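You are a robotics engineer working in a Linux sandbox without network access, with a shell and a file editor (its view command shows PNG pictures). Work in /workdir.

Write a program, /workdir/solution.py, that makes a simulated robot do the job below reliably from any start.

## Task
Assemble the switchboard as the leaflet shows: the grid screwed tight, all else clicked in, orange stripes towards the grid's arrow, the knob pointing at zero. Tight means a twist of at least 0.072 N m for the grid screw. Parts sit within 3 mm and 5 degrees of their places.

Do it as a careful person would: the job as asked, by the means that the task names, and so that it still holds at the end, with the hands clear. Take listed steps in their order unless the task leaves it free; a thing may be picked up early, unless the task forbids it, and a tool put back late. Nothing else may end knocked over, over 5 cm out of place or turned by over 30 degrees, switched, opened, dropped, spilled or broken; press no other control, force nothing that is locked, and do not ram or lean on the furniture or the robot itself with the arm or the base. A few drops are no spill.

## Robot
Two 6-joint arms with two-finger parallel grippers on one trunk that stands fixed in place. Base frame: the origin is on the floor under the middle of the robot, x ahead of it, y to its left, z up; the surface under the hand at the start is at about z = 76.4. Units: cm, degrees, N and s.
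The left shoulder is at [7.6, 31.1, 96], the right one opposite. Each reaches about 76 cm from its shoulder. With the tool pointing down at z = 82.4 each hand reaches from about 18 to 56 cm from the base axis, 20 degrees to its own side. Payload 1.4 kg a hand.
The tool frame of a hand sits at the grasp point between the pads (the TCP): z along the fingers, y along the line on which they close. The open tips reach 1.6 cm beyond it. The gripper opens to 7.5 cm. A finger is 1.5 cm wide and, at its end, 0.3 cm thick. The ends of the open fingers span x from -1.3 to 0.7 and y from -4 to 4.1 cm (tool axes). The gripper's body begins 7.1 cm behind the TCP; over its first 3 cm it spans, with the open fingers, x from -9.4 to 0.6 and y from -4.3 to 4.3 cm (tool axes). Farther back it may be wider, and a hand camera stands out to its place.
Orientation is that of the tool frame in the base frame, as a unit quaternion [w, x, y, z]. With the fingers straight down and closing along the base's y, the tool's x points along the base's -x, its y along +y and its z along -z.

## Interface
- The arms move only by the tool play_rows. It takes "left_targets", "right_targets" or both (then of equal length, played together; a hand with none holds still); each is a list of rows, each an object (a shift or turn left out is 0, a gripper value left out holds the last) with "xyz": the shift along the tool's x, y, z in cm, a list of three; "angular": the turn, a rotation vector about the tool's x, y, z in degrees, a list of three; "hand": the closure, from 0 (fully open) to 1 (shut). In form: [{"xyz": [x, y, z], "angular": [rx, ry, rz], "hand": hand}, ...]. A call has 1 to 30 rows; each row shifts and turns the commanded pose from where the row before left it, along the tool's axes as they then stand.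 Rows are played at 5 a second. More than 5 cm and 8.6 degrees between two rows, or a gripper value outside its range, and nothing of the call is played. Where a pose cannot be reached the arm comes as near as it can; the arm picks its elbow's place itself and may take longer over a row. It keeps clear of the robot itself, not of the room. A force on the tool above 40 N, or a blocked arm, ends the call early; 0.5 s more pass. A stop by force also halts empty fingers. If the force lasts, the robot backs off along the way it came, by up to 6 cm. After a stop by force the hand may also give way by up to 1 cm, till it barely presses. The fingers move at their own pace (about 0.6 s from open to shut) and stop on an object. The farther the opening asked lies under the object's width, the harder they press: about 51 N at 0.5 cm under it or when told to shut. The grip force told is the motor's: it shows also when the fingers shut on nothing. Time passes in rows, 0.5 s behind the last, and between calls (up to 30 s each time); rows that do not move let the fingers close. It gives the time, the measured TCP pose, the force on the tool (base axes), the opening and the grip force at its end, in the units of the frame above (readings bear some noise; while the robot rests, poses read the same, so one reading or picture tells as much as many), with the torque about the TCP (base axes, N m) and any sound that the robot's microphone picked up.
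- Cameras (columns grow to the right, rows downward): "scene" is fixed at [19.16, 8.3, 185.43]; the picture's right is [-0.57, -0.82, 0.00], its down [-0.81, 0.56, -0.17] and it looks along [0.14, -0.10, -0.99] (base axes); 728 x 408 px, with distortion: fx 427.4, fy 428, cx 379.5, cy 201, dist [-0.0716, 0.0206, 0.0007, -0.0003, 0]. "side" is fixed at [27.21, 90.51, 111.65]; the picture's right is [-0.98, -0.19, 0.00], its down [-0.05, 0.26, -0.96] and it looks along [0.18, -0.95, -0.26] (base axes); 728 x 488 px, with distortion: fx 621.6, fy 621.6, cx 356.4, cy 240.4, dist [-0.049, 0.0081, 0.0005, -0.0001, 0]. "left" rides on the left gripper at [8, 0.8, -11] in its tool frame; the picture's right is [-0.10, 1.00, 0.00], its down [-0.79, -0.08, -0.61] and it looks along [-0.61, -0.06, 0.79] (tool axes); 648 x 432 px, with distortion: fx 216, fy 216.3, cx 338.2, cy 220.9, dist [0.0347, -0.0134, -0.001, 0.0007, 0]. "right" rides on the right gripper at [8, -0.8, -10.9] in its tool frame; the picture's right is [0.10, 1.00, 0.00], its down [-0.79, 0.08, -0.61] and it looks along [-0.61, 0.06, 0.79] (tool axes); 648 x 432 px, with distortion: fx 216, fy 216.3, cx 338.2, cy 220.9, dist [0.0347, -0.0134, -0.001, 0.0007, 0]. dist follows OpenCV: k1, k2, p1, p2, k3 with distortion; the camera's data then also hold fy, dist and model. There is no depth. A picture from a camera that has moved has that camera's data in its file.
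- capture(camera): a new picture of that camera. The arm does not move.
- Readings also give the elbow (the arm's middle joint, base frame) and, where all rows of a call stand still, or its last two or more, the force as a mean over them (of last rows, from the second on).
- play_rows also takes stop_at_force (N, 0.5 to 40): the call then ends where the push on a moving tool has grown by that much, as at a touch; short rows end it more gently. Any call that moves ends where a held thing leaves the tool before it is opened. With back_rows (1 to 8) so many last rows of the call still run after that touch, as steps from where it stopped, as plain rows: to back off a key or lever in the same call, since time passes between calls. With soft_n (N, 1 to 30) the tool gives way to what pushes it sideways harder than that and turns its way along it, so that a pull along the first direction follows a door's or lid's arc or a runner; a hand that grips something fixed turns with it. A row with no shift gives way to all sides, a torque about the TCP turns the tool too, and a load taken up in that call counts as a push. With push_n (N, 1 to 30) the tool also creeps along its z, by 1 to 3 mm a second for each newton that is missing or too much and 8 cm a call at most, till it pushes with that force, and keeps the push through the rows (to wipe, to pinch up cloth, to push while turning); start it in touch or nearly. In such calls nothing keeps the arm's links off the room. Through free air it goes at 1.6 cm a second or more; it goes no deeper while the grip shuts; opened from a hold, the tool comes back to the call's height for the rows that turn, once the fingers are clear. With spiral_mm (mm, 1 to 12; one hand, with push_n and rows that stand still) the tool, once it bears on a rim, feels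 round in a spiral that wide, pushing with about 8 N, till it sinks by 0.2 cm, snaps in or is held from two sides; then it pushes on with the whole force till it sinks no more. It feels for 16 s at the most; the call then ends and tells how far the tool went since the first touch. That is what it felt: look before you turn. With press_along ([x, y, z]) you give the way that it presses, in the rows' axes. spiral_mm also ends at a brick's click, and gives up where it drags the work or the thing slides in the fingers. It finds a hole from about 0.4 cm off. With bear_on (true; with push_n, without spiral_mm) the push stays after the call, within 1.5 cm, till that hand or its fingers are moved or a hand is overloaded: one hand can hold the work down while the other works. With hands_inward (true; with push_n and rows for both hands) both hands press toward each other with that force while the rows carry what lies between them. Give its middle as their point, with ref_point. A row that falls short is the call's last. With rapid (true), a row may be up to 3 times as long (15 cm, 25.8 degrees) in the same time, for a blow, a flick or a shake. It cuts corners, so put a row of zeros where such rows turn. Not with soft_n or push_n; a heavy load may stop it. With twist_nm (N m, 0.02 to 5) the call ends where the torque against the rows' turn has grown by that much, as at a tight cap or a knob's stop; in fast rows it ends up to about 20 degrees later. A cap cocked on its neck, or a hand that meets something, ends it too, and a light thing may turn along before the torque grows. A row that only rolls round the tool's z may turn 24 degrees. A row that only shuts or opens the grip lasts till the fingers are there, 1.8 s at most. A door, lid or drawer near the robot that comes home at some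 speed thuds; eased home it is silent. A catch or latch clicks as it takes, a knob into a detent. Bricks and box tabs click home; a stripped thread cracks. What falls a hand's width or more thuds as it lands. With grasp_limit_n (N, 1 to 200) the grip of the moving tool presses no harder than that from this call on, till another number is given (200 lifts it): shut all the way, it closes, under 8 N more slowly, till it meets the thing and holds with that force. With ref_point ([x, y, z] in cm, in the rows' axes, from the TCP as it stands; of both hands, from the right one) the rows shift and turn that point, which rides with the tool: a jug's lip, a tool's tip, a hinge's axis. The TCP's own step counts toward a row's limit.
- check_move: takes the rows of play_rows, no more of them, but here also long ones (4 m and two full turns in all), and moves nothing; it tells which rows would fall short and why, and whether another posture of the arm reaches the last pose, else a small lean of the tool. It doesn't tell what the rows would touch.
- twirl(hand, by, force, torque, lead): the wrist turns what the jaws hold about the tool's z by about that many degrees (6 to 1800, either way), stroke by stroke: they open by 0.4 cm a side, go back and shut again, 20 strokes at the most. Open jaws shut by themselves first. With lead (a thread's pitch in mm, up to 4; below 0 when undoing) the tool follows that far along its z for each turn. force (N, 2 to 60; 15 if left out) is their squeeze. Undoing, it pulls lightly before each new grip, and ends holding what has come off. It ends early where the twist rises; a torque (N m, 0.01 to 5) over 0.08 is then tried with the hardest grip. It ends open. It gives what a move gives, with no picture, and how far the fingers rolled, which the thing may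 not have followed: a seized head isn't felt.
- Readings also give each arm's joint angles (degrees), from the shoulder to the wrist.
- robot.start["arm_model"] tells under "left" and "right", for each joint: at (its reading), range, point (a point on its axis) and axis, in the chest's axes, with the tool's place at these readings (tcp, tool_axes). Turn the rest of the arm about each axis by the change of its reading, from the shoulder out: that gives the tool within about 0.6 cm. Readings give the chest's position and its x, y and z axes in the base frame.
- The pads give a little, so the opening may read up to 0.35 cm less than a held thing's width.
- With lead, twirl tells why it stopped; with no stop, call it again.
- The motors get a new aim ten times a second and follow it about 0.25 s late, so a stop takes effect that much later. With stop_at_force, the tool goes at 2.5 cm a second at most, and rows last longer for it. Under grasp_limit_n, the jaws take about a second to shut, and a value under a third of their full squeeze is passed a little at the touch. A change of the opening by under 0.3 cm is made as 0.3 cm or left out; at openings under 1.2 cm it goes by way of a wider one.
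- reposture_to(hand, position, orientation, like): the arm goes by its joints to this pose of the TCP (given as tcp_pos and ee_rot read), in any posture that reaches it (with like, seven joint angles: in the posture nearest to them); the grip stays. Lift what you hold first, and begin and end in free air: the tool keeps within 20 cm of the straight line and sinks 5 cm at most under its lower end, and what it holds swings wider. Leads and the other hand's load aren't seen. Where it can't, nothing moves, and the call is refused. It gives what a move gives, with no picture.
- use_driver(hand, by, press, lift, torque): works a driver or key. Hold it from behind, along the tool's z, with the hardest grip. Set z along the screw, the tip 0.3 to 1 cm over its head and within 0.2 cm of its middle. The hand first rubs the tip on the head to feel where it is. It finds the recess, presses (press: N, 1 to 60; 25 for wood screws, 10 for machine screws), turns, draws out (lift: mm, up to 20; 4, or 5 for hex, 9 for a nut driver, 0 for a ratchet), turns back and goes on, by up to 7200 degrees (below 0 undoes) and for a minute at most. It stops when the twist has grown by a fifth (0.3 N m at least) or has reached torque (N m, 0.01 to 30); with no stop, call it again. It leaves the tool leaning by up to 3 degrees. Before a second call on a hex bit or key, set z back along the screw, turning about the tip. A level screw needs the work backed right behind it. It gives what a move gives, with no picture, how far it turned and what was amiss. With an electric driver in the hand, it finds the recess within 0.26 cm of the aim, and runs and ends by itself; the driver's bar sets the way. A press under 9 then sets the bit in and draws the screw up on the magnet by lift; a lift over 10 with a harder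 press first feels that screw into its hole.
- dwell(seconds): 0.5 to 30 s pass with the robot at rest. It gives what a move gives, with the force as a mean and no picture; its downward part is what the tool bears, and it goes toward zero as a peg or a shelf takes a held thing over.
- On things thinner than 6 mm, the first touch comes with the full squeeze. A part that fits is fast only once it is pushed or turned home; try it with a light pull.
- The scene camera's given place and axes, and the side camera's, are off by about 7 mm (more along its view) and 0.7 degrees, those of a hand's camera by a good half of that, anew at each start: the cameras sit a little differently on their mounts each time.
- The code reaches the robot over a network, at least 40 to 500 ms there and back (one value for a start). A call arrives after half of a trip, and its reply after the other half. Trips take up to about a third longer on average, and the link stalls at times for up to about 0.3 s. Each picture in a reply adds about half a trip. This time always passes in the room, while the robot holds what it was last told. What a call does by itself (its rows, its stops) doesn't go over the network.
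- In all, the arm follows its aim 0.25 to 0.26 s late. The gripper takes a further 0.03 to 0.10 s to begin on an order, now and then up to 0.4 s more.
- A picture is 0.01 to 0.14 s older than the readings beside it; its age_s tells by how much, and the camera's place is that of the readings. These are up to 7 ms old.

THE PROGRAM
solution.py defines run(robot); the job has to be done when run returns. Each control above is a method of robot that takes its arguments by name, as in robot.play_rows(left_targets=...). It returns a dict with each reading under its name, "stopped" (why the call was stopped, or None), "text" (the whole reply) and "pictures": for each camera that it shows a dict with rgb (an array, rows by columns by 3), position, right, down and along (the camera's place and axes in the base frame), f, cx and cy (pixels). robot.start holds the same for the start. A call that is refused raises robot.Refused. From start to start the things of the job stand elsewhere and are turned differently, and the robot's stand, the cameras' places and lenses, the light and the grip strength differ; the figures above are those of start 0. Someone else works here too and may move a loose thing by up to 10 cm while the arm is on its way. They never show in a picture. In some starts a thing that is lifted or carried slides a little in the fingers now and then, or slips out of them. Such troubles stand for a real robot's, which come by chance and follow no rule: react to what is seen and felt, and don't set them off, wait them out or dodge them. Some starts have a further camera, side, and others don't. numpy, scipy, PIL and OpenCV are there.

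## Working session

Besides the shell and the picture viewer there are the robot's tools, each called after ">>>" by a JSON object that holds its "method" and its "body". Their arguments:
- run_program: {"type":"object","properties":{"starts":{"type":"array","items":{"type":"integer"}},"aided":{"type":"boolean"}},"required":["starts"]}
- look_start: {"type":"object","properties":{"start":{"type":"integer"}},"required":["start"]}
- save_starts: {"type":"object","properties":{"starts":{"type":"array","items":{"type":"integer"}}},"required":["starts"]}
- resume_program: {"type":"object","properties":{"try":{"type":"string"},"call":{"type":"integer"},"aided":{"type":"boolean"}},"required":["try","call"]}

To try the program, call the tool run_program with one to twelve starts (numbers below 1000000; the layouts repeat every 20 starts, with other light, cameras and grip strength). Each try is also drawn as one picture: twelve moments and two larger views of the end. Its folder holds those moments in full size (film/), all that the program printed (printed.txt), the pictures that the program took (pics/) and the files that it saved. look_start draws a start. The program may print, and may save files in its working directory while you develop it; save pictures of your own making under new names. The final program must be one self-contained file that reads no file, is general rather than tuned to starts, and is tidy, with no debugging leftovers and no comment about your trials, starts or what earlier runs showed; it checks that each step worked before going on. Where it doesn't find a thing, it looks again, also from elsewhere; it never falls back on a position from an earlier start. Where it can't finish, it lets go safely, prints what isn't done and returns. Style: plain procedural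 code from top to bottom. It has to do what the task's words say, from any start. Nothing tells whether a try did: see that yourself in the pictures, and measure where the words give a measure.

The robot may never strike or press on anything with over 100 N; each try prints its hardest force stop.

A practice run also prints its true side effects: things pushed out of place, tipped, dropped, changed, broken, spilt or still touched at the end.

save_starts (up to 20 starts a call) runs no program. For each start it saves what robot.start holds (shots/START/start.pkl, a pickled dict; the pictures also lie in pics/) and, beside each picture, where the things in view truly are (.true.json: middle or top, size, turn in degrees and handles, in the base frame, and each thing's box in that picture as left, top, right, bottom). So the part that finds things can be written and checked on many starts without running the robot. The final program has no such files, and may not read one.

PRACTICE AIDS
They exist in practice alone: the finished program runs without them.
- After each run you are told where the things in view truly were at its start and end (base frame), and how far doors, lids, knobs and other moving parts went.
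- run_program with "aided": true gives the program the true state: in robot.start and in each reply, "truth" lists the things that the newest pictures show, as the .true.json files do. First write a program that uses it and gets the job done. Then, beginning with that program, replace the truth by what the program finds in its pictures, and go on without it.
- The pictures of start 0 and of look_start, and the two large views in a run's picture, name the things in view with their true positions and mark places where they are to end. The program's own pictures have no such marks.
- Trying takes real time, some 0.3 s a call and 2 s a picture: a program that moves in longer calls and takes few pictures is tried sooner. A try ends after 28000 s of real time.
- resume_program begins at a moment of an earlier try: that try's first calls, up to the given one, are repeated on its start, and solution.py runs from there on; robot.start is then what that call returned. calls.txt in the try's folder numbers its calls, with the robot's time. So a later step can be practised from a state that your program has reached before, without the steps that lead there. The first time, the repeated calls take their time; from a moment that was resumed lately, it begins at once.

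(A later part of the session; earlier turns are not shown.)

>>> {"method": "run_program", "body": {"starts": [141,143,145,146,148,149,150,151,152,155,156,159], "aided": true}}

```text
start 141: the program ran to its end; ended at 386 s after 223 calls; force stops 0; side effects: none; picture: runs/047_start141/film.png
truly, at the start (base frame, cm): surface box middle [39.5, 7.0, 79.1], turned -90.0 degrees; module grid middle [53.0, 31.5, 78.8], turned -90.0 degrees; grid screw middle [63.3, 3.8, 76.7], turned 156.0 degrees; grid screw middle [58.5, -2.2, 78.1], turned -90.0 degrees; rocker switch module middle [38.0, 22.0, 79.0], turned -90.0 degrees; rocker switch module middle [38.0, 27.8, 79.0], turned -90.0 degrees; rocker switch module middle [38.0, 33.6, 79.0], turned -90.0 degrees; rocker switch module middle [38.0, 39.4, 79.0], turned -90.0 degrees; red indicator module middle [39.6, -28.4, 78.5], turned -123.0 degrees; black fuse module middle [26.7, -20.5, 78.2], turned -180.0 degrees; three-pin module middle [24.6, -12.2, 77.8], turned 7.0 degrees; fan regulator module middle [41.2, -22.0, 79.1], turned -90.0 degrees; regulator knob middle [41.0, -10.5, 78.1], turned -90.0 degrees; face plate middle [53.5, -18.5, 78.7], turned -90.0 degrees; switchboard kit board middle [45.0, 7.0, 77.2], turned -90.0 degrees; cross screwdriver middle [52.5, 6.9, 78.8], turned -90.0 degrees
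truly, at the end (base frame, cm): surface box middle [39.5, 6.7, 79.1], turned -91.0 degrees; module grid middle [39.4, 6.7, 81.1], turned -91.0 degrees; grid screw middle [38.9, -1.9, 81.2], turned 18.0 degrees; grid screw middle [39.6, 14.5, 81.0], turned 59.0 degrees; rocker switch module middle [38.0, 22.0, 79.0], turned -90.0 degrees; rocker switch module middle [38.0, 27.8, 79.0], turned -90.0 degrees; rocker switch module middle [38.0, 33.6, 79.0], turned -90.0 degrees; rocker switch module middle [38.0, 39.4, 79.0], turned -90.0 degrees; red indicator module middle [39.6, -28.4, 78.5], turned -123.0 degrees; black fuse module middle [26.6, -20.5, 78.2], turned -180.0 degrees; three-pin module middle [24.6, -12.2, 77.8], turned 7.0 degrees; fan regulator module middle [41.2, -22.0, 79.1], turned -90.0 degrees; regulator knob middle [41.0, -10.5, 78.1], turned -90.0 degrees; face plate middle [53.5, -18.5, 78.7], turned -90.0 degrees; yellow t-shirt middle [32.6, -57.8, 77.5], its own corners (two of the hem, then the upper outer ends) [[43.6, -55.0, 77.7], [43.5, -62.5, 77.2], [35.6, -64.4, 77.3], [35.6, -51.4, 77.5]], the middle of its top edge [43.8, -57.3, 77.3], 29% lying open; right tool box catch middle [58.8, -57.7, 89.6], turned to 0.0 degrees (shut 0.0, open 100.0)
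truly, parts that move: right tool box catch turns from 0 (shut) to 100 (open) degrees: 0 at the start, 0 to 0 on the way, 0 at the end

start 143: the program ran to its end; ended at 426 s after 233 calls; force stops 1, the hardest at 40 N; side effects: none; picture: runs/047_start143/film.png
truly, at the start (base frame, cm): surface box middle [39.5, 2.0, 79.1], turned -90.0 degrees; module grid middle [53.0, 26.5, 78.8], turned -90.0 degrees; grid screw middle [58.5, -2.8, 78.1], turned -90.0 degrees; rocker switch module middle [38.0, 17.0, 79.0], turned -90.0 degrees; rocker switch module middle [38.0, 22.8, 79.0], turned -90.0 degrees; rocker switch module middle [38.0, 28.6, 79.0], turned -90.0 degrees; rocker switch module middle [38.0, 34.4, 79.0], turned -90.0 degrees; red indicator module middle [26.5, -14.4, 78.2], turned 180.0 degrees; black fuse module middle [31.3, -21.6, 78.5], turned 144.0 degrees; three-pin module middle [32.6, -29.6, 78.7], turned -84.0 degrees; fan regulator module middle [39.5, -25.4, 79.1], turned -95.0 degrees; regulator knob middle [39.8, -18.9, 78.1], turned -14.0 degrees; face plate middle [53.5, -23.5, 78.7], turned -90.0 degrees; switchboard kit board middle [45.0, 2.0, 77.2], turned -90.0 degrees; cross screwdriver middle [52.5, 1.9, 78.8], turned -90.0 degrees
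truly, at the end (base frame, cm): surface box middle [39.4, 2.1, 79.1], turned -91.0 degrees; module grid middle [39.4, 2.2, 81.1], turned -91.0 degrees; grid screw middle [39.5, 9.9, 81.0], turned 60.0 degrees; grid screw middle [39.2, -5.2, 81.1], turned 29.0 degrees; rocker switch module middle [38.0, 17.0, 79.0], turned -90.0 degrees; rocker switch module middle [38.0, 22.8, 79.0], turned -90.0 degrees; rocker switch module middle [38.0, 28.6, 79.0], turned -90.0 degrees; rocker switch module middle [38.0, 34.4, 79.0], turned -90.0 degrees; red indicator module middle [26.5, -14.4, 78.2], turned 180.0 degrees; black fuse module middle [31.3, -21.6, 78.5], turned 144.0 degrees; three-pin module middle [32.6, -29.6, 78.7], turned -84.0 degrees; fan regulator module middle [39.5, -25.4, 79.1], turned -95.0 degrees; regulator knob middle [39.8, -18.9, 78.1], turned -14.0 degrees; face plate middle [53.5, -23.5, 78.7], turned -90.0 degrees; yellow t-shirt middle [32.6, -62.8, 77.5], its own corners (two of the hem, then the upper outer ends) [[43.6, -60.0, 77.7], [43.5, -67.5, 77.2], [35.6, -69.4, 77.3], [35.6, -56.4, 77.5]], the middle of its top edge [43.8, -62.3, 77.3], 29% lying open; right tool box catch middle [58.8, -62.7, 89.6], turned to 0.0 degrees (shut 0.0, open 100.0)
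truly, parts that move: right tool box catch turns from 0 (shut) to 100 (open) degrees: 0 at the start, 0 to 0 on the way, 0 at the end

start 145: the program ran to its end; ended at 302 s after 164 calls; force stops 0; side effects: none; picture: runs/047_start145/film.png
truly, at the start (base frame, cm): surface box middle [39.5, -13.0, 79.1], turned -90.0 degrees; module grid middle [53.0, 11.5, 78.8], turned -90.0 degrees; grid screw middle [58.7, -14.8, 77.6], turned -9.0 degrees; grid screw middle [58.5, -22.2, 78.1], turned -90.0 degrees; rocker switch module middle [38.0, 2.0, 79.0], turned -90.0 degrees; rocker switch module middle [38.0, 7.8, 79.0], turned -90.0 degrees; rocker switch module middle [38.0, 13.6, 79.0], turned -90.0 degrees; rocker switch module middle [38.0, 19.4, 79.0], turned -90.0 degrees; red indicator module middle [25.9, -28.2, 78.0], turned 166.0 degrees; black fuse module middle [26.1, -43.2, 77.6], turned 167.0 degrees; three-pin module middle [33.5, -42.0, 78.7], turned -90.0 degrees; fan regulator module middle [41.2, -42.0, 79.1], turned -90.0 degrees; regulator knob middle [41.8, -27.3, 78.1], turned 20.0 degrees; face plate middle [53.5, -38.5, 78.7], turned -90.0 degrees; switchboard kit board middle [45.0, -13.0, 77.2], turned -90.0 degrees; cross screwdriver middle [52.5, -13.0, 78.8], turned -90.0 degrees
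truly, at the end (base frame, cm): surface box middle [40.8, -14.7, 79.1], turned -84.0 degrees; module grid middle [40.9, -14.7, 81.1], turned -84.0 degrees; grid screw middle [41.7, -22.5, 81.0], turned 150.0 degrees; grid screw middle [39.9, -7.0, 81.0], turned -68.0 degrees; rocker switch module middle [38.0, 2.0, 79.0], turned -90.0 degrees; rocker switch module middle [38.0, 7.8, 79.0], turned -90.0 degrees; rocker switch module middle [38.0, 13.6, 79.0], turned -90.0 degrees; rocker switch module middle [38.0, 19.4, 79.0], turned -90.0 degrees; red indicator module middle [26.1, -28.4, 77.6], turned 168.0 degrees; black fuse module middle [26.1, -43.2, 77.6], turned 167.0 degrees; three-pin module middle [33.5, -42.0, 78.7], turned -90.0 degrees; fan regulator module middle [41.2, -42.0, 79.1], turned -90.0 degrees; regulator knob middle [41.8, -27.3, 78.1], turned 20.0 degrees; face plate middle [53.5, -38.5, 78.7], turned -90.0 degrees; switchboard kit board middle [45.0, -13.0, 77.2], turned -90.0 degrees; cross screwdriver middle [52.5, -13.0, 78.8], turned -89.0 degrees

start 146: the program ran to its end; ended at 611 s after 280 calls; force stops 0; side effects: none; picture: runs/047_start146/film.png
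truly, at the start (base frame, cm): surface box middle [39.5, 2.0, 79.1], turned -90.0 degrees; module grid middle [53.0, 26.5, 78.8], turned -90.0 degrees; grid screw middle [62.8, -2.3, 76.7], turned -117.0 degrees; grid screw middle [63.1, -5.7, 77.2], turned -33.0 degrees; rocker switch module middle [38.0, 17.0, 79.0], turned -90.0 degrees; rocker switch module middle [38.0, 22.8, 79.0], turned -90.0 degrees; rocker switch module middle [38.0, 28.6, 79.0], turned -90.0 degrees; rocker switch module middle [38.0, 34.4, 79.0], turned -90.0 degrees; red indicator module middle [26.0, -27.2, 78.1], turned 170.0 degrees; black fuse module middle [24.0, -14.4, 77.6], turned -113.0 degrees; three-pin module middle [33.5, -27.0, 78.7], turned -90.0 degrees; fan regulator module middle [40.3, -29.1, 79.1], turned 69.0 degrees; regulator knob middle [36.6, -12.5, 78.1], turned 26.0 degrees; face plate middle [53.5, -23.5, 78.7], turned -90.0 degrees; switchboard kit board middle [45.0, 2.0, 77.2], turned -90.0 degrees; cross screwdriver middle [52.5, 1.9, 78.8], turned -90.0 degrees
truly, at the end (base frame, cm): surface box middle [39.4, 1.8, 79.1], turned -90.0 degrees; module grid middle [39.3, 1.7, 81.1], turned -90.0 degrees; grid screw middle [64.5, -0.7, 76.7], turned 174.0 degrees; grid screw middle [39.4, 9.6, 81.0], turned -63.0 degrees; rocker switch module middle [38.0, 17.0, 79.0], turned -90.0 degrees; rocker switch module middle [38.0, 22.8, 79.0], turned -90.0 degrees; rocker switch module middle [38.0, 28.6, 79.0], turned -90.0 degrees; rocker switch module middle [38.0, 34.4, 79.0], turned -90.0 degrees; red indicator module middle [26.0, -27.2, 78.1], turned 170.0 degrees; black fuse module middle [24.0, -14.4, 77.6], turned -113.0 degrees; three-pin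 module middle [33.5, -27.0, 78.7], turned -90.0 degrees; fan regulator module middle [40.3, -29.1, 79.1], turned 69.0 degrees; regulator knob middle [36.6, -12.5, 78.1], turned 26.0 degrees; face plate middle [53.5, -23.5, 78.7], turned -90.0 degrees; yellow t-shirt middle [32.6, -62.8, 77.5], its own corners (two of the hem, then the upper outer ends) [[43.6, -60.0, 77.7], [43.5, -67.5, 77.2], [35.6, -69.4, 77.3], [35.6, -56.4, 77.5]], the middle of its top edge [43.8, -62.3, 77.3], 29% lying open; right tool box catch middle [58.8, -62.7, 89.6], turned to 0.0 degrees (shut 0.0, open 100.0)
truly, parts that move: right tool box catch turns from 0 (shut) to 100 (open) degrees: 0 at the start, 0 to 0 on the way, 0 at the end

start 148: the program ran to its end; ended at 432 s after 221 calls; force stops 0; side effects: none; picture: runs/047_start148/film.png
truly, at the start (base frame, cm): surface box middle [39.5, -13.0, 79.1], turned -90.0 degrees; module grid middle [53.0, 11.5, 78.8], turned -90.0 degrees; grid screw middle [63.0, -14.7, 77.2], turned -21.0 degrees; grid screw middle [63.8, -21.9, 77.1], turned 79.0 degrees; rocker switch module middle [38.0, 2.0, 79.0], turned -90.0 degrees; rocker switch module middle [38.0, 7.8, 79.0], turned -90.0 degrees; rocker switch module middle [38.0, 13.6, 79.0], turned -90.0 degrees; rocker switch module middle [38.0, 19.4, 79.0], turned -90.0 degrees; red indicator module middle [34.0, -33.6, 78.5], turned 139.0 degrees; black fuse module middle [34.1, -43.8, 78.5], turned -16.0 degrees; three-pin module middle [25.7, -40.1, 78.3], turned -59.0 degrees; fan regulator module middle [41.2, -42.0, 79.1], turned -90.0 degrees; regulator knob middle [40.1, -32.8, 78.1], turned 34.0 degrees; face plate middle [53.5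, -38.5, 78.7], turned -90.0 degrees; switchboard kit board middle [45.0, -13.0, 77.2], turned -90.0 degrees; cross screwdriver middle [52.5, -13.1, 78.8], turned -90.0 degrees
truly, at the end (base frame, cm): surface box middle [40.0, -13.2, 79.1], turned -89.0 degrees; module grid middle [40.1, -13.2, 81.1], turned -89.0 degrees; grid screw middle [40.0, -21.2, 81.0], turned 31.0 degrees; grid screw middle [39.9, -5.4, 81.0], turned -60.0 degrees; rocker switch module middle [38.0, 2.0, 79.0], turned -90.0 degrees; rocker switch module middle [38.0, 7.8, 79.0], turned -90.0 degrees; rocker switch module middle [38.0, 13.6, 79.0], turned -90.0 degrees; rocker switch module middle [38.0, 19.4, 79.0], turned -90.0 degrees; red indicator module middle [34.0, -33.6, 78.5], turned 139.0 degrees; black fuse module middle [34.1, -43.8, 78.5], turned -16.0 degrees; three-pin module middle [25.7, -40.1, 78.3], turned -59.0 degrees; fan regulator module middle [41.2, -42.0, 79.1], turned -90.0 degrees; regulator knob middle [40.1, -32.8, 78.1], turned 34.0 degrees; face plate middle [53.5, -38.5, 78.7], turned -90.0 degrees; switchboard kit board middle [45.0, -13.0, 77.2], turned -90.0 degrees; cross screwdriver middle [52.5, -13.1, 78.8], turned -89.0 degrees

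start 149: the program ran to its end; ended at 364 s after 198 calls; force stops 0; side effects: none; picture: runs/047_start149/film.png
truly, at the start (base frame, cm): surface box middle [44.5, 2.0, 79.1], turned -90.0 degrees; module grid middle [58.0, 26.5, 78.8], turned -90.0 degrees; grid screw middle [67.3, -4.6, 77.2], turned -45.0 degrees; grid screw middle [63.5, -7.2, 78.1], turned -90.0 degrees; rocker switch module middle [43.0, 17.0, 79.0], turned -90.0 degrees; rocker switch module middle [43.0, 22.8, 79.0], turned -90.0 degrees; rocker switch module middle [43.0, 28.6, 79.0], turned -90.0 degrees; rocker switch module middle [43.0, 34.4, 79.0], turned -90.0 degrees; red indicator module middle [37.1, -23.6, 78.5], turned 84.0 degrees; black fuse module middle [31.2, -29.7, 78.2], turned -180.0 degrees; three-pin module middle [30.0, -20.2, 77.8], turned -80.0 degrees; fan regulator module middle [45.6, -24.6, 79.1], turned 81.0 degrees; regulator knob middle [39.8, -13.9, 78.1], turned -154.0 degrees; face plate middle [58.5, -23.5, 78.7], turned -90.0 degrees; switchboard kit board middle [50.0, 2.0, 77.2], turned -90.0 degrees; cross screwdriver middle [57.5, 1.9, 78.8], turned -90.0 degrees
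truly, at the end (base frame, cm): surface box middle [44.8, 2.1, 79.1], turned -90.0 degrees; module grid middle [44.9, 2.1, 81.1], turned -90.0 degrees; grid screw middle [44.9, -5.7, 81.0], turned 144.0 degrees; grid screw middle [44.8, 9.9, 81.0], turned -58.0 degrees; rocker switch module middle [43.0, 17.0, 79.0], turned -90.0 degrees; rocker switch module middle [43.0, 22.8, 79.0], turned -90.0 degrees; rocker switch module middle [43.0, 28.6, 79.0], turned -90.0 degrees; rocker switch module middle [43.0, 34.4, 79.0], turned -90.0 degrees; red indicator module middle [37.1, -23.6, 78.5], turned 84.0 degrees; black fuse module middle [31.2, -29.7, 78.2], turned -180.0 degrees; three-pin module middle [30.0, -20.2, 77.8], turned -80.0 degrees; fan regulator module middle [45.6, -24.6, 79.1], turned 81.0 degrees; regulator knob middle [39.8, -13.9, 78.1], turned -154.0 degrees; face plate middle [58.5, -23.5, 78.7], turned -90.0 degrees; yellow t-shirt middle [37.6, -62.8, 77.5], its own corners (two of the hem, then the upper outer ends) [[48.6, -60.0, 77.7], [48.5, -67.5, 77.2], [40.6, -69.4, 77.3], [40.6, -56.4, 77.5]], the middle of its top edge [48.8, -62.3, 77.3], 29% lying open

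start 150: the program ran to its end; ended at 394 s after 212 calls; force stops 0; side effects: none; picture: runs/047_start150/film.png
truly, at the start (base frame, cm): surface box middle [39.5, -13.0, 79.1], turned -90.0 degrees; module grid middle [53.0, 11.5, 78.8], turned -90.0 degrees; grid screw middle [63.7, -19.5, 77.1], turned -1.0 degrees; grid screw middle [61.7, -26.9, 77.6], turned 37.0 degrees; rocker switch module middle [38.0, 2.0, 79.0], turned -90.0 degrees; rocker switch module middle [38.0, 7.8, 79.0], turned -90.0 degrees; rocker switch module middle [38.0, 13.6, 79.0], turned -90.0 degrees; rocker switch module middle [38.0, 19.4, 79.0], turned -90.0 degrees; red indicator module middle [29.8, -26.9, 78.5], turned 171.0 degrees; black fuse module middle [29.5, -35.1, 78.5], turned -56.0 degrees; three-pin module middle [32.6, -43.9, 78.7], turned -104.0 degrees; fan regulator module middle [41.2, -45.8, 79.1], turned -74.0 degrees; regulator knob middle [41.0, -30.5, 78.1], turned -90.0 degrees; face plate middle [53.5, -38.5, 78.7], turned -90.0 degrees; switchboard kit board middle [45.0, -13.0, 77.2], turned -90.0 degrees; cross screwdriver middle [52.5, -13.0, 78.8], turned -90.0 degrees
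truly, at the end (base frame, cm): surface box middle [39.6, -13.8, 79.1], turned -89.0 degrees; module grid middle [39.7, -13.8, 81.1], turned -89.0 degrees; grid screw middle [39.5, -6.0, 81.0], turned -165.0 degrees; grid screw middle [41.2, -10.6, 78.0], turned 105.0 degrees; rocker switch module middle [38.0, 2.0, 79.0], turned -90.0 degrees; rocker switch module middle [38.0, 7.8, 79.0], turned -90.0 degrees; rocker switch module middle [38.0, 13.6, 79.0], turned -90.0 degrees; rocker switch module middle [38.0, 19.4, 79.0], turned -90.0 degrees; red indicator module middle [29.8, -26.9, 78.5], turned 171.0 degrees; black fuse module middle [29.5, -35.1, 78.5], turned -56.0 degrees; three-pin module middle [32.6, -43.9, 78.7], turned -104.0 degrees; fan regulator module middle [41.2, -45.8, 79.1], turned -74.0 degrees; regulator knob middle [41.0, -30.5, 78.1], turned -90.0 degrees; face plate middle [53.5, -38.5, 78.7], turned -90.0 degrees; switchboard kit board middle [45.0, -13.0, 77.2], turned -90.0 degrees; cross screwdriver middle [52.5, -13.0, 78.8], turned -89.0 degrees

start 151: the program ran to its end; ended at 368 s after 179 calls; force stops 0; side effects: none; picture: runs/047_start151/film.png
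truly, at the start (base frame, cm): surface box middle [34.5, 7.0, 79.1], turned -90.0 degrees; module grid middle [48.0, 31.5, 78.8], turned -90.0 degrees; grid screw middle [53.5, 2.2, 78.1], turned -90.0 degrees; grid screw middle [55.9, 0.8, 77.6], turned 121.0 degrees; rocker switch module middle [33.0, 22.0, 79.0], turned -90.0 degrees; rocker switch module middle [33.0, 27.8, 79.0], turned -90.0 degrees; rocker switch module middle [33.0, 33.6, 79.0], turned -90.0 degrees; rocker switch module middle [33.0, 39.4, 79.0], turned -90.0 degrees; red indicator module middle [21.7, -27.6, 78.2], turned 180.0 degrees; black fuse module middle [32.7, -28.8, 78.5], turned 108.0 degrees; three-pin module middle [23.9, -14.6, 78.7], turned -9.0 degrees; fan regulator module middle [36.2, -22.0, 79.1], turned -90.0 degrees; regulator knob middle [33.2, -12.3, 78.1], turned -70.0 degrees; face plate middle [48.5, -18.5, 78.7], turned -90.0 degrees; switchboard kit board middle [40.0, 7.0, 77.2], turned -90.0 degrees; cross screwdriver middle [47.5, 6.9, 78.8], turned -90.0 degrees
truly, at the end (base frame, cm): surface box middle [34.1, 7.4, 79.1], turned -90.0 degrees; module grid middle [34.0, 7.4, 81.1], turned -90.0 degrees; grid screw middle [34.0, -0.4, 81.0], turned 104.0 degrees; grid screw middle [34.2, 15.2, 81.0], turned -72.0 degrees; rocker switch module middle [33.0, 22.0, 79.0], turned -90.0 degrees; rocker switch module middle [33.0, 27.8, 79.0], turned -90.0 degrees; rocker switch module middle [33.0, 33.6, 79.0], turned -90.0 degrees; rocker switch module middle [33.0, 39.4, 79.0], turned -90.0 degrees; red indicator module middle [21.7, -27.6, 78.2], turned 180.0 degrees; black fuse module middle [32.7, -28.8, 78.5], turned 108.0 degrees; three-pin module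 middle [23.9, -14.6, 78.7], turned -9.0 degrees; fan regulator module middle [36.2, -22.0, 79.1], turned -90.0 degrees; regulator knob middle [33.2, -12.3, 78.1], turned -70.0 degrees; face plate middle [48.5, -18.5, 78.7], turned -90.0 degrees; yellow t-shirt middle [27.6, -57.8, 77.5], its own corners (two of the hem, then the upper outer ends) [[38.6, -55.0, 77.7], [38.5, -62.5, 77.2], [30.6, -64.4, 77.3], [30.6, -51.4, 77.5]], the middle of its top edge [38.8, -57.3, 77.3], 29% lying open; switchboard kit board middle [40.0, 7.0, 77.2], turned -90.0 degrees
truly, parts that move: right tool box catch turns from 0 (shut) to 100 (open) degrees: 0 at the start, 0 to 0 on the way, 0 at the end

start 152: the program ran to its end; ended at 380 s after 186 calls; force stops 0; side effects: none; picture: runs/047_start152/film.png
truly, at the start (base frame, cm): surface box middle [39.8, -4.6, 79.1], turned -90.0 degrees; module grid middle [53.3, 19.9, 78.8], turned -90.0 degrees; grid screw middle [61.5, -6.1, 77.7], turned 161.0 degrees; grid screw middle [58.8, -13.8, 78.1], turned -90.0 degrees; rocker switch module middle [38.3, 10.4, 79.0], turned -90.0 degrees; rocker switch module middle [38.3, 16.2, 79.0], turned -90.0 degrees; rocker switch module middle [38.3, 22.0, 79.0], turned -90.0 degrees; rocker switch module middle [38.4, 27.8, 79.0], turned -90.0 degrees; red indicator module middle [24.8, -25.5, 77.6], turned 77.0 degrees; black fuse module middle [24.3, -38.8, 77.6], turned -152.0 degrees; three-pin module middle [33.6, -35.7, 78.7], turned 40.0 degrees; fan regulator module middle [36.0, -25.7, 79.1], turned 134.0 degrees; regulator knob middle [42.5, -24.7, 78.1], turned 25.0 degrees; face plate middle [53.7, -30.1, 78.7], turned -90.0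 degrees; switchboard kit board middle [45.3, -4.6, 77.2], turned -90.0 degrees; cross screwdriver middle [52.8, -4.7, 78.8], turned -90.0 degrees
truly, at the end (base frame, cm): surface box middle [39.8, -4.7, 79.1], turned -90.0 degrees; module grid middle [39.8, -4.7, 81.1], turned -90.0 degrees; grid screw middle [39.8, 3.1, 81.0], turned 42.0 degrees; grid screw middle [39.7, -12.5, 81.0], turned -105.0 degrees; rocker switch module middle [38.3, 10.4, 79.0], turned -90.0 degrees; rocker switch module middle [38.3, 16.2, 79.0], turned -90.0 degrees; rocker switch module middle [38.3, 22.0, 79.0], turned -90.0 degrees; rocker switch module middle [38.4, 27.8, 79.0], turned -90.0 degrees; red indicator module middle [24.8, -25.5, 77.6], turned 77.0 degrees; black fuse module middle [24.3, -38.8, 77.6], turned -152.0 degrees; three-pin module middle [33.6, -35.7, 78.7], turned 40.0 degrees; fan regulator module middle [36.0, -25.7, 79.1], turned 134.0 degrees; regulator knob middle [42.5, -24.7, 78.1], turned 25.0 degrees; face plate middle [53.7, -30.1, 78.7], turned -90.0 degrees; yellow t-shirt middle [32.6, -72.8, 77.5], its own corners (two of the hem, then the upper outer ends) [[43.6, -70.0, 77.7], [43.5, -77.5, 77.2], [35.6, -79.4, 77.3], [35.5, -66.4, 77.5]], the middle of its top edge [43.8, -72.3, 77.3], 29% lying open; switchboard kit board middle [45.3, -4.6, 77.2], turned -90.0 degrees

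start 155: the program ran to its end; ended at 692 s after 306 calls; force stops 0; side effects: none; picture: runs/047_start155/film.png
truly, at the start (base frame, cm): surface box middle [49.5, -13.0, 79.1], turned -90.0 degrees; module grid middle [63.0, 11.5, 78.8], turned -90.0 degrees; grid screw middle [71.7, -17.4, 77.6], turned 55.0 degrees; grid screw middle [67.9, -26.5, 77.6], turned -89.0 degrees; rocker switch module middle [48.0, 2.0, 79.0], turned -90.0 degrees; rocker switch module middle [48.0, 7.8, 79.0], turned -90.0 degrees; rocker switch module middle [48.0, 13.6, 79.0], turned -90.0 degrees; rocker switch module middle [48.0, 19.4, 79.0], turned -90.0 degrees; red indicator module middle [38.7, -43.7, 78.5], turned 179.0 degrees; black fuse module middle [49.9, -37.2, 78.5], turned 76.0 degrees; three-pin module middle [34.8, -33.0, 77.8], turned 2.0 degrees; fan regulator module middle [50.6, -45.1, 79.1], turned 78.0 degrees; regulator knob middle [51.2, -28.4, 78.1], turned -115.0 degrees; face plate middle [63.5, -38.5, 78.7], turned -90.0 degrees; switchboard kit board middle [55.0, -13.0, 77.2], turned -90.0 degrees; cross screwdriver middle [62.5, -13.1, 78.8], turned -90.0 degrees
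truly, at the end (base frame, cm): surface box middle [49.4, -12.9, 79.1], turned -90.0 degrees; module grid middle [49.5, -12.8, 81.1], turned -90.0 degrees; grid screw middle [73.9, -14.6, 76.7], turned 172.0 degrees; grid screw middle [49.4, -20.7, 81.0], turned -72.0 degrees; rocker switch module middle [48.0, 2.0, 79.0], turned -90.0 degrees; rocker switch module middle [48.0, 7.8, 79.0], turned -90.0 degrees; rocker switch module middle [48.0, 13.6, 79.0], turned -90.0 degrees; rocker switch module middle [48.0, 19.4, 79.0], turned -90.0 degrees; red indicator module middle [38.7, -43.7, 78.5], turned 179.0 degrees; black fuse module middle [49.9, -37.2, 78.5], turned 76.0 degrees; three-pin module middle [34.8, -33.0, 77.8], turned 2.0 degrees; fan regulator module middle [50.6, -45.1, 79.1], turned 78.0 degrees; regulator knob middle [51.2, -28.4, 78.1], turned -115.0 degrees; face plate middle [63.5, -38.5, 78.7], turned -90.0 degrees; switchboard kit board middle [55.0, -13.0, 77.2], turned -90.0 degrees

start 156: the program ran to its end; ended at 618 s after 245 calls; force stops 0; side effects: none; picture: runs/047_start156/film.png
truly, at the start (base frame, cm): surface box middle [33.0, -11.7, 79.1], turned -87.0 degrees; module grid middle [45.1, 13.5, 78.8], turned -87.0 degrees; grid screw middle [55.8, -21.6, 77.6], turned 64.0 degrees; grid screw middle [52.2, -24.1, 77.6], turned -132.0 degrees; rocker switch module middle [30.6, 3.1, 79.0], turned -87.0 degrees; rocker switch module middle [30.3, 8.9, 79.0], turned -87.0 degrees; rocker switch module middle [30.0, 14.7, 79.0], turned -87.0 degrees; rocker switch module middle [29.7, 20.5, 79.0], turned -87.0 degrees; red indicator module middle [20.7, -32.5, 78.1], turned -158.0 degrees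; black fuse module middle [31.1, -28.0, 78.5], turned -1.0 degrees; three-pin module middle [24.1, -42.8, 78.7], turned 54.0 degrees; fan regulator module middle [36.3, -40.6, 79.1], turned -87.0 degrees; regulator knob middle [35.0, -33.8, 78.1], turned 3.0 degrees; face plate middle [48.4, -36.4, 78.7], turned -87.0 degrees; switchboard kit board middle [38.5, -11.4, 77.2], turned -87.0 degrees; cross screwdriver middle [46.0, -11.1, 78.8], turned -86.0 degrees
truly, at the end (base frame, cm): surface box middle [33.0, -11.7, 79.1], turned -87.0 degrees; module grid middle [44.4, 4.8, 80.0], turned -86.0 degrees; grid screw middle [55.8, -21.6, 77.6], turned 63.0 degrees; grid screw middle [52.2, -24.1, 77.6], turned -132.0 degrees; rocker switch module middle [30.6, 3.1, 79.0], turned -87.0 degrees; rocker switch module middle [30.3, 8.9, 79.0], turned -87.0 degrees; rocker switch module middle [30.0, 14.7, 79.0], turned -87.0 degrees; rocker switch module middle [29.7, 20.5, 79.0], turned -87.0 degrees; red indicator module middle [20.7, -32.5, 78.1], turned -158.0 degrees; black fuse module middle [31.1, -28.0, 78.5], turned -1.0 degrees; three-pin module middle [24.1, -42.8, 78.7], turned 54.0 degrees; fan regulator module middle [36.3, -40.6, 79.1], turned -87.0 degrees; regulator knob middle [35.0, -33.8, 78.1], turned 3.0 degrees; face plate middle [48.4, -36.4, 78.7], turned -87.0 degrees; switchboard kit board middle [38.5, -11.4, 77.2], turned -87.0 degrees; cross screwdriver middle [46.0, -11.1, 78.8], turned -86.0 degrees

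start 159: the program ran to its end; ended at 403 s after 197 calls; force stops 0; side effects: sb screw1 on the floor; picture: runs/047_start159/film.png
truly, at the start (base frame, cm): surface box middle [33.2, 7.7, 79.1], turned -88.0 degrees; module grid middle [46.0, 32.6, 78.8], turned -88.0 degrees; grid screw middle [56.4, 3.7, 77.2], turned 74.0 degrees; grid screw middle [57.8, -1.9, 76.7], turned -49.0 degrees; rocker switch module middle [31.3, 22.7, 79.0], turned -88.0 degrees; rocker switch module middle [31.1, 28.5, 79.0], turned -88.0 degrees; rocker switch module middle [30.9, 34.3, 79.0], turned -88.0 degrees; rocker switch module middle [30.8, 40.1, 79.0], turned -88.0 degrees; red indicator module middle [19.1, -22.4, 77.9], turned 172.0 degrees; black fuse module middle [34.8, -18.4, 78.5], turned 40.0 degrees; three-pin module middle [30.8, -28.3, 78.7], turned -16.0 degrees; fan regulator module middle [34.6, -10.4, 79.1], turned 24.0 degrees; regulator knob middle [26.5, -6.5, 78.1], turned 44.0 degrees; face plate middle [47.9, -17.4, 78.7], turned -88.0 degrees; switchboard kit board middle [38.7, 7.9, 77.2], turned -88.0 degrees; cross screwdriver middle [46.2, 8.0, 78.8], turned -88.0 degrees
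truly, at the end (base frame, cm): surface box middle [33.4, 7.9, 79.1], turned -90.0 degrees; module grid middle [33.3, 7.9, 81.1], turned -90.0 degrees; grid screw middle [33.5, 0.1, 81.0], turned -152.0 degrees; rocker switch module middle [31.3, 22.7, 79.0], turned -88.0 degrees; rocker switch module middle [31.1, 28.5, 79.0], turned -88.0 degrees; rocker switch module middle [31.0, 34.3, 79.0], turned -88.0 degrees; rocker switch module middle [30.8, 40.1, 79.0], turned -88.0 degrees; red indicator module middle [19.1, -22.4, 77.9], turned 172.0 degrees; black fuse module middle [34.8, -18.4, 78.5], turned 40.0 degrees; three-pin module middle [30.8, -28.3, 78.7], turned -16.0 degrees; fan regulator module middle [34.6, -10.4, 79.1], turned 24.0 degrees; regulator knob middle [26.5, -6.5, 78.1], turned 44.0 degrees; face plate middle [47.9, -17.4, 78.7], turned -88.0 degrees; yellow t-shirt middle [27.7, -57.7, 77.5], its own corners (two of the hem, then the upper outer ends) [[38.6, -55.0, 77.7], [38.5, -62.5, 77.2], [30.6, -64.4, 77.3], [30.6, -51.4, 77.5]], the middle of its top edge [38.8, -57.3, 77.3], 29% lying open; right tool box catch middle [53.8, -57.7, 89.6], turned to 0.0 degrees (shut 0.0, open 100.0); switchboard kit board middle [38.7, 7.9, 77.2], turned -88.0 degrees
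truly, parts that move: right tool box catch turns from 0 (shut) to 100 (open) degrees: 0 at the start, 0 to 0 on the way, 0 at the end
```

```bash
cd /workdir; ./scr 047; grep -h " soft " runs/047_*/log.txt | grep -v ST | cut -c1-80 | head -8
```

```text
== 141: PH-t24-h24--0.33 p0.67 LUT p-0.01 p:0.1,0.,0.5/0 s:0.1,0.,0.5/0 r:0.1,0.,0.5/0 =>T | Ps-t47-h28-0.52 Ps-t3-h80-0.4 PH-t44-h32-0.33 p0.86 LUT p0.07 p:-0.1,-0.2,0.5/10 s:-0.1,-0.2,0.5/10 r:-0.45,-0.91,0.7/2 =>T |
== 143: PH-t24-h24-0.15 p0.80 LUT p-0.01 p:0.1,0.,0.5/0 s:0.1,0.,0.5/0 r:0.1,0.,0.5/0 =>T | Ps-t42-h136-0.4 Ps-t24-h152-0.1 Ps-t2-h76-0.4 PH-t48-h32-0.33 p0.64 LUT p0.10 p:0.,0.2,0.6/7 s:-0.1,0.2,0.5/9 r:-0.07,0.5,0.6/66 =>T |
== 145: PH-t16-h16-0.15 p0.70 LUT p-0.02 p:0.,0.,0.5/0 s:0.,0.,0.5/0 r:0.,0.,0.5/0 =>T | PH-t45-h32-0.52 p0.82 LUT DROP p0.04 p:0.05,-0.02,0.5/0 s:0.05,-0.02,0.5/0 r:0.08,-0.05,0.5/0 =>T |
== 146: Ps-t42-h136-0.4 PH-t43-h36-0.33 p0.69 LUT p0.17 p:-0.2,-0.2,0.7/8 s:-0.2,-0.2,0.7/8 r:0.,0.,0.5/0 =>T | Ps-t35-h44-0.33 takeX NONE NONE NONE NONE NONE NONE Ps-t39-h60-0.15 takeX Ps-t38-h60--0.33 takeX inspX seekT inspX seekT inspX seekT inspX seekT inspX =>F |
== 148: Ps-t38-h76-0.33 Ps-t13-h68-0.15 PH-t50-h28-0.33 p0.50 LUT p0.17 p:0.1,0.,0.5/1 s:0.1,-0.1,0.5/1 r:-0.1,-0.,0.5/0 =>T | Ps-t44-h136-0.4 PH-t39-h40-0.33 p0.65 LUT p0.24 p:0.2,-0.2,0.7/7 s:0.2,-0.2,0.7/8 r:-0.14,-0.2,0.5/25 =>T |
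== 149: PH-t36-h36-0.15 p0.75 LUT p-0.03 p:0.,0.,0.5/0 s:0.,0.,0.5/0 r:0.,0.,0.5/0 =>T | Ps-t48-h12-0.33 Ps-t4-h80-0.4 PH-t50-h28-0.33 p0.66 LUT p0.07 p:0.1,-0.,0.5/0 s:0.1,-0.,0.5/1 r:0.1,-0.,0.5/0 =>T |
== 150: Ps-t35-h60-0.52 PH-t48-h28-0.33 p0.55 LUT p0.25 p:-0.1,0.,0.6/4 s:-0.1,0.,0.6/4 r:0.04,0.,0.5/0 =>T | Ps-t15-h72-0.33 Ps-t8-h72-0.15 PH-t47-h32-0.33 p0.62 LUT p0.26 p:0.16,-0.1,0.7/8 s:0.06,-0.1,0.6/9 r:1.66,10.97,-2.5/78 =>T |
== 151: Ps-t31-h108-0.4 PH-t48-h32-0.33 p0.51 LUT p0.04 p:0.,0.,0.5/1 s:0.,0.,0.5/1 r:-0.1,0.,0.5/0 =>T | PH-t16-h16-0.15 p0.71 LUT p0.02 p:0.,0.,0.5/0 s:0.,0.,0.5/0 r:-0.1,-0.,0.5/0 =>T |
== 152: Ps-t36-h112-0.33 PH-t49-h28-0.33 p0.81 LUT p0.02 p:-0.1,-0.2,0.5/9 s:-0.1,-0.2,0.5/8 r:0.,0.,0.5/0 =>T | PH-t16-h16-0.15 p0.63 LUT p0.07 p:-0.1,0.,0.5/0 s:-0.1,0.,0.5/0 r:-0.1,0.,0.5/0 =>T |
== 155: Ps-t40-h52-0.52 takeX NONE NONE NONE PH-t42-h24--0.33 takeX PH-t43-h28-0.4 takeX NONE NONE NONE inspX seekT inspX seekT inspX seekT inspX seekT inspX =>F | Ps-t43-h120-0.33 PH-t50-h28-0.33 p0.49 LUT p0.18 p:0.1,0.2,0.5/8 s:0.1,0.2,0.5/8 r:0.,0.,0.5/0 =>T |
== 156: 
== 159: PH-t45-h32-0.33 p0.64 LUT p0.01 p:0.14,0.1,0.5/8 s:0.14,0.1,0.5/8 r:22.72,-12.4,-3.3/180 =>T | Ps-t43-h136-0.4 PH-t48-h28-0.33 p0.69 LUT p0.17 p:0.,-0.,0.5/0 s:0.,0.,0.5/0 r:0.1,-0.,0.5/0 =>T |
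  224 c128      soft True 0.85 6.5 [-0.1  -1.39  3.69]
  358 c209      soft True 0.85 5.3 [1.37 0.62 4.19]
  228 c127      soft True 0.84 6.7 [-0.64 -1.4   3.86]
  394 c218      soft True 0.86 5.3 [-0.58 -1.76  3.28]
  220 c117      soft True 0.85 7.5 [-0.77  0.77  4.47]
  277 c151      soft True 0.0 42.9 [-0.36  0.04 -0.48]
  232 c142      soft True 0.84 6.1 [-0.44  0.78  4.42]
  317 c157      soft True 0.84 6.4 [-0.89  1.52  5.11]
```

```bash
cd /workdir
L=45 W=190 ./sec 047 156 grid 1
```

```text
c52 FIT grid
c57 inspect True grid[45.0, 13.9, 78.8] yaw 4 tilt 0 TRUE d[-0.13 0. 0.01] yaw 4 tilt 0
c57 plan left HOME cost 1.4 tilt 12 hold 12 w1.3 open 2.9 pad [0.15 1.35] lean 0 away [0. 0. 3.5]
c67 take True w 1.3 g 56.6 slip [0.06 -0. -0.06 -0.26 -0.1 -0.04] TRUE d[-0.21 -0.09 -0.08] yaw 4 tilt 0
c68 said: stopped in row 7 (left hand): the held thing left the tool
c68 travel FAILED left
c68 line_up False off [9.27 9.62 -2.78 0.23 0.17 -0.14] TRUE d[1.92 7.02 1.73] yaw 5 tilt 13
c68 put_home False off [9.27 9.62 -2.78 0.23 0.17 -0.14] TRUE d[1.92 7.02 1.73] yaw 5 tilt 13
c68 seek grid
c74 afresh board [0.04 -1.02 -0. 0. 0. 0.06] 175/0.74
c78 afresh board [-0.09 1.04 -0. -0. -0. -0.03] 257/0.87
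c93 seek -> True
c93 grid[11.5, -24.2, 80.0] yaw -178 tilt 1 TRUE d[32.71 29.43 0.01] yaw 5 tilt 13
c94 . p42 l box:48/0.0 MISSED box 
c95 . p43 l box:48/0.0 MISSED box 
c95 inspect False grid[11.5, -24.2, 80.0] yaw -178 tilt 1 TRUE d[32.71 29.42 0.01] yaw 5 tilt 13
c95 seek grid
c126 afresh indicator [-0.14 -0.12 0. 0.06 -0.02 -0.11] 65/0.69
c128 afresh board [0. 0.16 -0. -0. 0. 0.03] 169/0.57
c134 afresh board [-0.04 -0.23 0. 0. -0. 0.07] 52/0.80
c143 seek -> False
c143 grid[11.5, -24.2, 80.0] yaw -178 tilt 1 LOST TRUE d[32.69 29.47 0.02] yaw 5 tilt 13
c143 seek grid
c168 seek -> True
c168 grid[6.5, -11.3, 77.5] yaw 179 tilt 1 TRUE d[37.68 16.62 2.57] yaw 5 tilt 13
c170 inspect False grid[6.5, -11.3, 77.5] yaw 179 tilt 1 TRUE d[37.68 16.63 2.57] yaw 5 tilt 13
c170 seek grid
c196 seek -> True
c196 grid[11.3, -24.8, 79.9] yaw -178 tilt 0 TRUE d[32.94 30.02 0.2] yaw 5 tilt 13
c197 . p92 l box:54/0.0 MISSED box 
c198 . p93 l box:55/0.0 MISSED box 
c198 inspect False grid[11.3, -24.8, 79.9] yaw -178 tilt 0 TRUE d[32.95 30.02 0.2] yaw 5 tilt 13
c198 seek grid
c244 seek -> False
c244 grid[11.3, -24.8, 79.9] yaw -178 tilt 0 LOST TRUE d[32.93 30.03 0.19] yaw 5 tilt 13
c244 FIT grid -> False cpu 208
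```

```bash
cd /workdir; X="MISSED\|ALL OFF" L=34 W=190 ./sec 047 146 screw 2; echo;  X="MISSED\|ALL OFF" L=34 W=190 ./sec 047 155 screw 1
```

```text
c144 FIT screw
c149 inspect True screw[62.8, -1.9, 76.7] yaw -61 tilt 79 TRUE d[0.01 0.13 0.07] yaw -27 tilt 78
c149 plan right stage cost 11.6 tilt 35 hold 44 w0.8 open 1.7 pad [0.33 1.42] lean 8 away [-1.66 -1.14 2.86] rest [42.29 -13.82 77.45] 78
c152 refit 0.56 cov 56 [0.18 0.01 0.14 -0.41 -0.14 9.24]
c154 refit 0.42 cov 50 [0.05 0.01 0.04 -0.33 -0.21 4.57]
c160 take False w 1.7 g 0.1 moved [0.19 0.02 0.14 -0.41 -0.14 9.24] TRUE d[0.99 0.97 -0.06] yaw -63 tilt 78
c162 . p51 r box:30/0.4 
c165 inspect True screw[63.8, -1.0, 76.8] yaw -49 tilt 76 TRUE d[0.02 0.01 0.02] yaw -63 tilt 78
c165 plan NONE
c165 plan NONE
c165 plan NONE
c170 inspect True screw[63.9, -1.1, 76.7] yaw -46 tilt 78 TRUE d[-0.01 0.06 0.06] yaw -63 tilt 78
c170 plan NONE
c170 plan NONE
c170 plan NONE
c174 inspect True screw[64.0, -1.3, 77.1] yaw -63 tilt 40 TRUE d[-0.14 0.24 -0.33] yaw -63 tilt 78
c174 plan right stage cost 8.2 tilt 39 hold 60 w0.8 open 2.4 pad [0.15 1.35] lean 0 away [0. 0. 3.5] rest [31.46 -12.68 77.45] 78
c177 refit 0.67 cov 18 [-0.04 0.21 -0.04 0.3 -0.02 -2.01]
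c179 refit 0.06 cov 3 [0.04 0.04 0.04 0.18 -0.03 -1.41]
c183 take False w 2.4 g 0.0 moved [0. -0. -0. -0. 0. -0.] TRUE d[0.35 0.65 -0.32] yaw -94 tilt 78
c187 afresh board [0.14 -0.13 0. -0. 0. 0.22] 124/0.65
c187 inspect True screw[64.3, -0.7, 77.1] yaw -62 tilt 44 TRUE d[0.09 0.06 -0.31] yaw -94 tilt 78
c187 plan right stage cost 9.5 tilt 38 hold 60 w0.8 open 2.4 pad [-0.33 1.4] lean 6 away [0. 0. 3.5] rest [32.97 -15.68 77.45] 78
c189 refit 0.04 cov 2 [0.03 0.01 0.02 0.08 -0.02 -0.9]
c191 refit 0.01 cov 1 [0.02 -0. 0.02 0.05 -0. -0.42]
c197 take False w 2.4 g 0.0 moved [0. -0. 0. -0. 0. 0.] TRUE d[0.19 0.46 -0.31] yaw -96 tilt 78
c201 inspect False screw[64.3, -0.7, 77.1] yaw -62 tilt 44 TRUE d[0.2 0.47 -0.31] yaw -96 tilt 78
c201 seek screw
c203 afresh board [0.13 0.43 0. 0. 0. 0.29] 112/0.75
c210 afresh board [-0.02 -0.32 0. 0. 0. -0.01] 103/0.70
c212 afresh board [-0.01 -0.33 0. 0. 0. -0.03] 102/0.64
c212 seek -> True
c212 screw[41.4, 7.8, 78.5] yaw -167 tilt 179 TRUE d[-1.99 2.27 2.6] yaw 27 tilt 0
c216 inspect False screw[41.4, 7.8, 78.5] yaw -167 tilt 179 TRUE d[-2.01 2.26 2.6] yaw 27 tilt 0

c95 FIT screw
c97 . p40 r box:52/0.4 
c99 inspect True screw[72.0, -16.7, 77.7] yaw -80 tilt 64 TRUE d[-0.14 -0.12 -0.07] yaw 145 tilt 78
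c99 plan right stage cost 9.2 tilt 40 hold 52 w0.8 open 1.7 pad [0.52 1.42] lean 8 away [0. 0. 3.5] rest [42.09 5.09 77.45] 78
c103 refit 0.77 cov 110 [-0.14 -0.01 -0.01 0.2 0.21 5.33]
c105 afresh board [0.04 -0.17 -0. -0. 0. -0.26] 106/0.65
c105 refit 0.73 cov 94 [-0.05 -0.15 -0.1 -0.29 -0.1 -0.72]
c111 take False w 1.69 g 0.1 moved [-0.18 -0.16 -0.12 -0.1 0.12 4.61] TRUE d[2.07 2.47 -0.85] yaw -81 tilt 78
c116 inspect True screw[73.8, -14.5, 77.0] yaw -84 tilt 50 TRUE d[0.08 0.11 -0.28] yaw -81 tilt 78
c116 plan NONE
c116 plan NONE
c116 plan NONE
c120 inspect True screw[73.7, -14.3, 77.0] yaw -108 tilt 50 TRUE d[0.15 -0.06 -0.26] yaw -81 tilt 78
c120 plan right HOME cost 5.1 tilt 42 hold 24 w0.8 open 1.7 pad [-0.33 1.4] lean 0 away [0. 0. 3.5]
c122 refit 0.60 cov 82 [0.22 -0.2 -0.09 -0.24 0.07 0.]
c124 refit 0.27 cov 16 [0.01 -0.18 -0.12 -0.14 0.02 -0.]
c130 take False w 1.69 g 0.1 moved [0.22 -0.2 -0.09 -0.24 0.07 -0.] TRUE d[0.12 0.54 -0.17] yaw -98 tilt 78
c134 inspect True screw[73.7, -13.6, 77.1] yaw -133 tilt 43 TRUE d[0.38 -0.39 -0.34] yaw -98 tilt 78
c134 plan right HOME cost 7.1 tilt 43 hold 28 w0.8 open 1.7 pad [0.4 1.22] lean 0 away [0. 0. 3.5]
c136 refit 0.14 cov 8 [0.13 0.07 0.05 0.06 -0.27 -2.22]
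c138 refit 0.27 cov 13 [-0.02 -0.15 0.03 -0.22 -0.03 -2.62]
c144 take False w 1.69 g 0.1 moved [0. -0. -0. 0. 0. 0.] TRUE d[0.38 -0.39 -0.34] yaw -98 tilt 78
c148 inspect True screw[74.6, -13.7, 76.7] yaw 147 tilt 79 TRUE d[-0.51 -0.24 0.09] yaw -98 tilt 78
c148 plan NONE
c148 plan NONE
c148 plan NONE
c152 inspect False screw[74.6, -13.7, 76.7] yaw 147 tilt 79 TRUE d[-0.51 -0.25 0.09] yaw -98 tilt 78
c152 seek screw
c156 seek -> True
c156 screw[74.4, -13.9, 76.7] yaw 128 tilt 78 TRUE d[-0.39 -0.01 0.03] yaw -98 tilt 78
c160 inspect False screw[74.4, -13.9, 76.7] yaw 128 tilt 78 TRUE d[-0.39 -0.01 0.03] yaw -98 tilt 78
c160 seek screw
c166 . p64 r box:97/0.4 
c180 seek -> True
```

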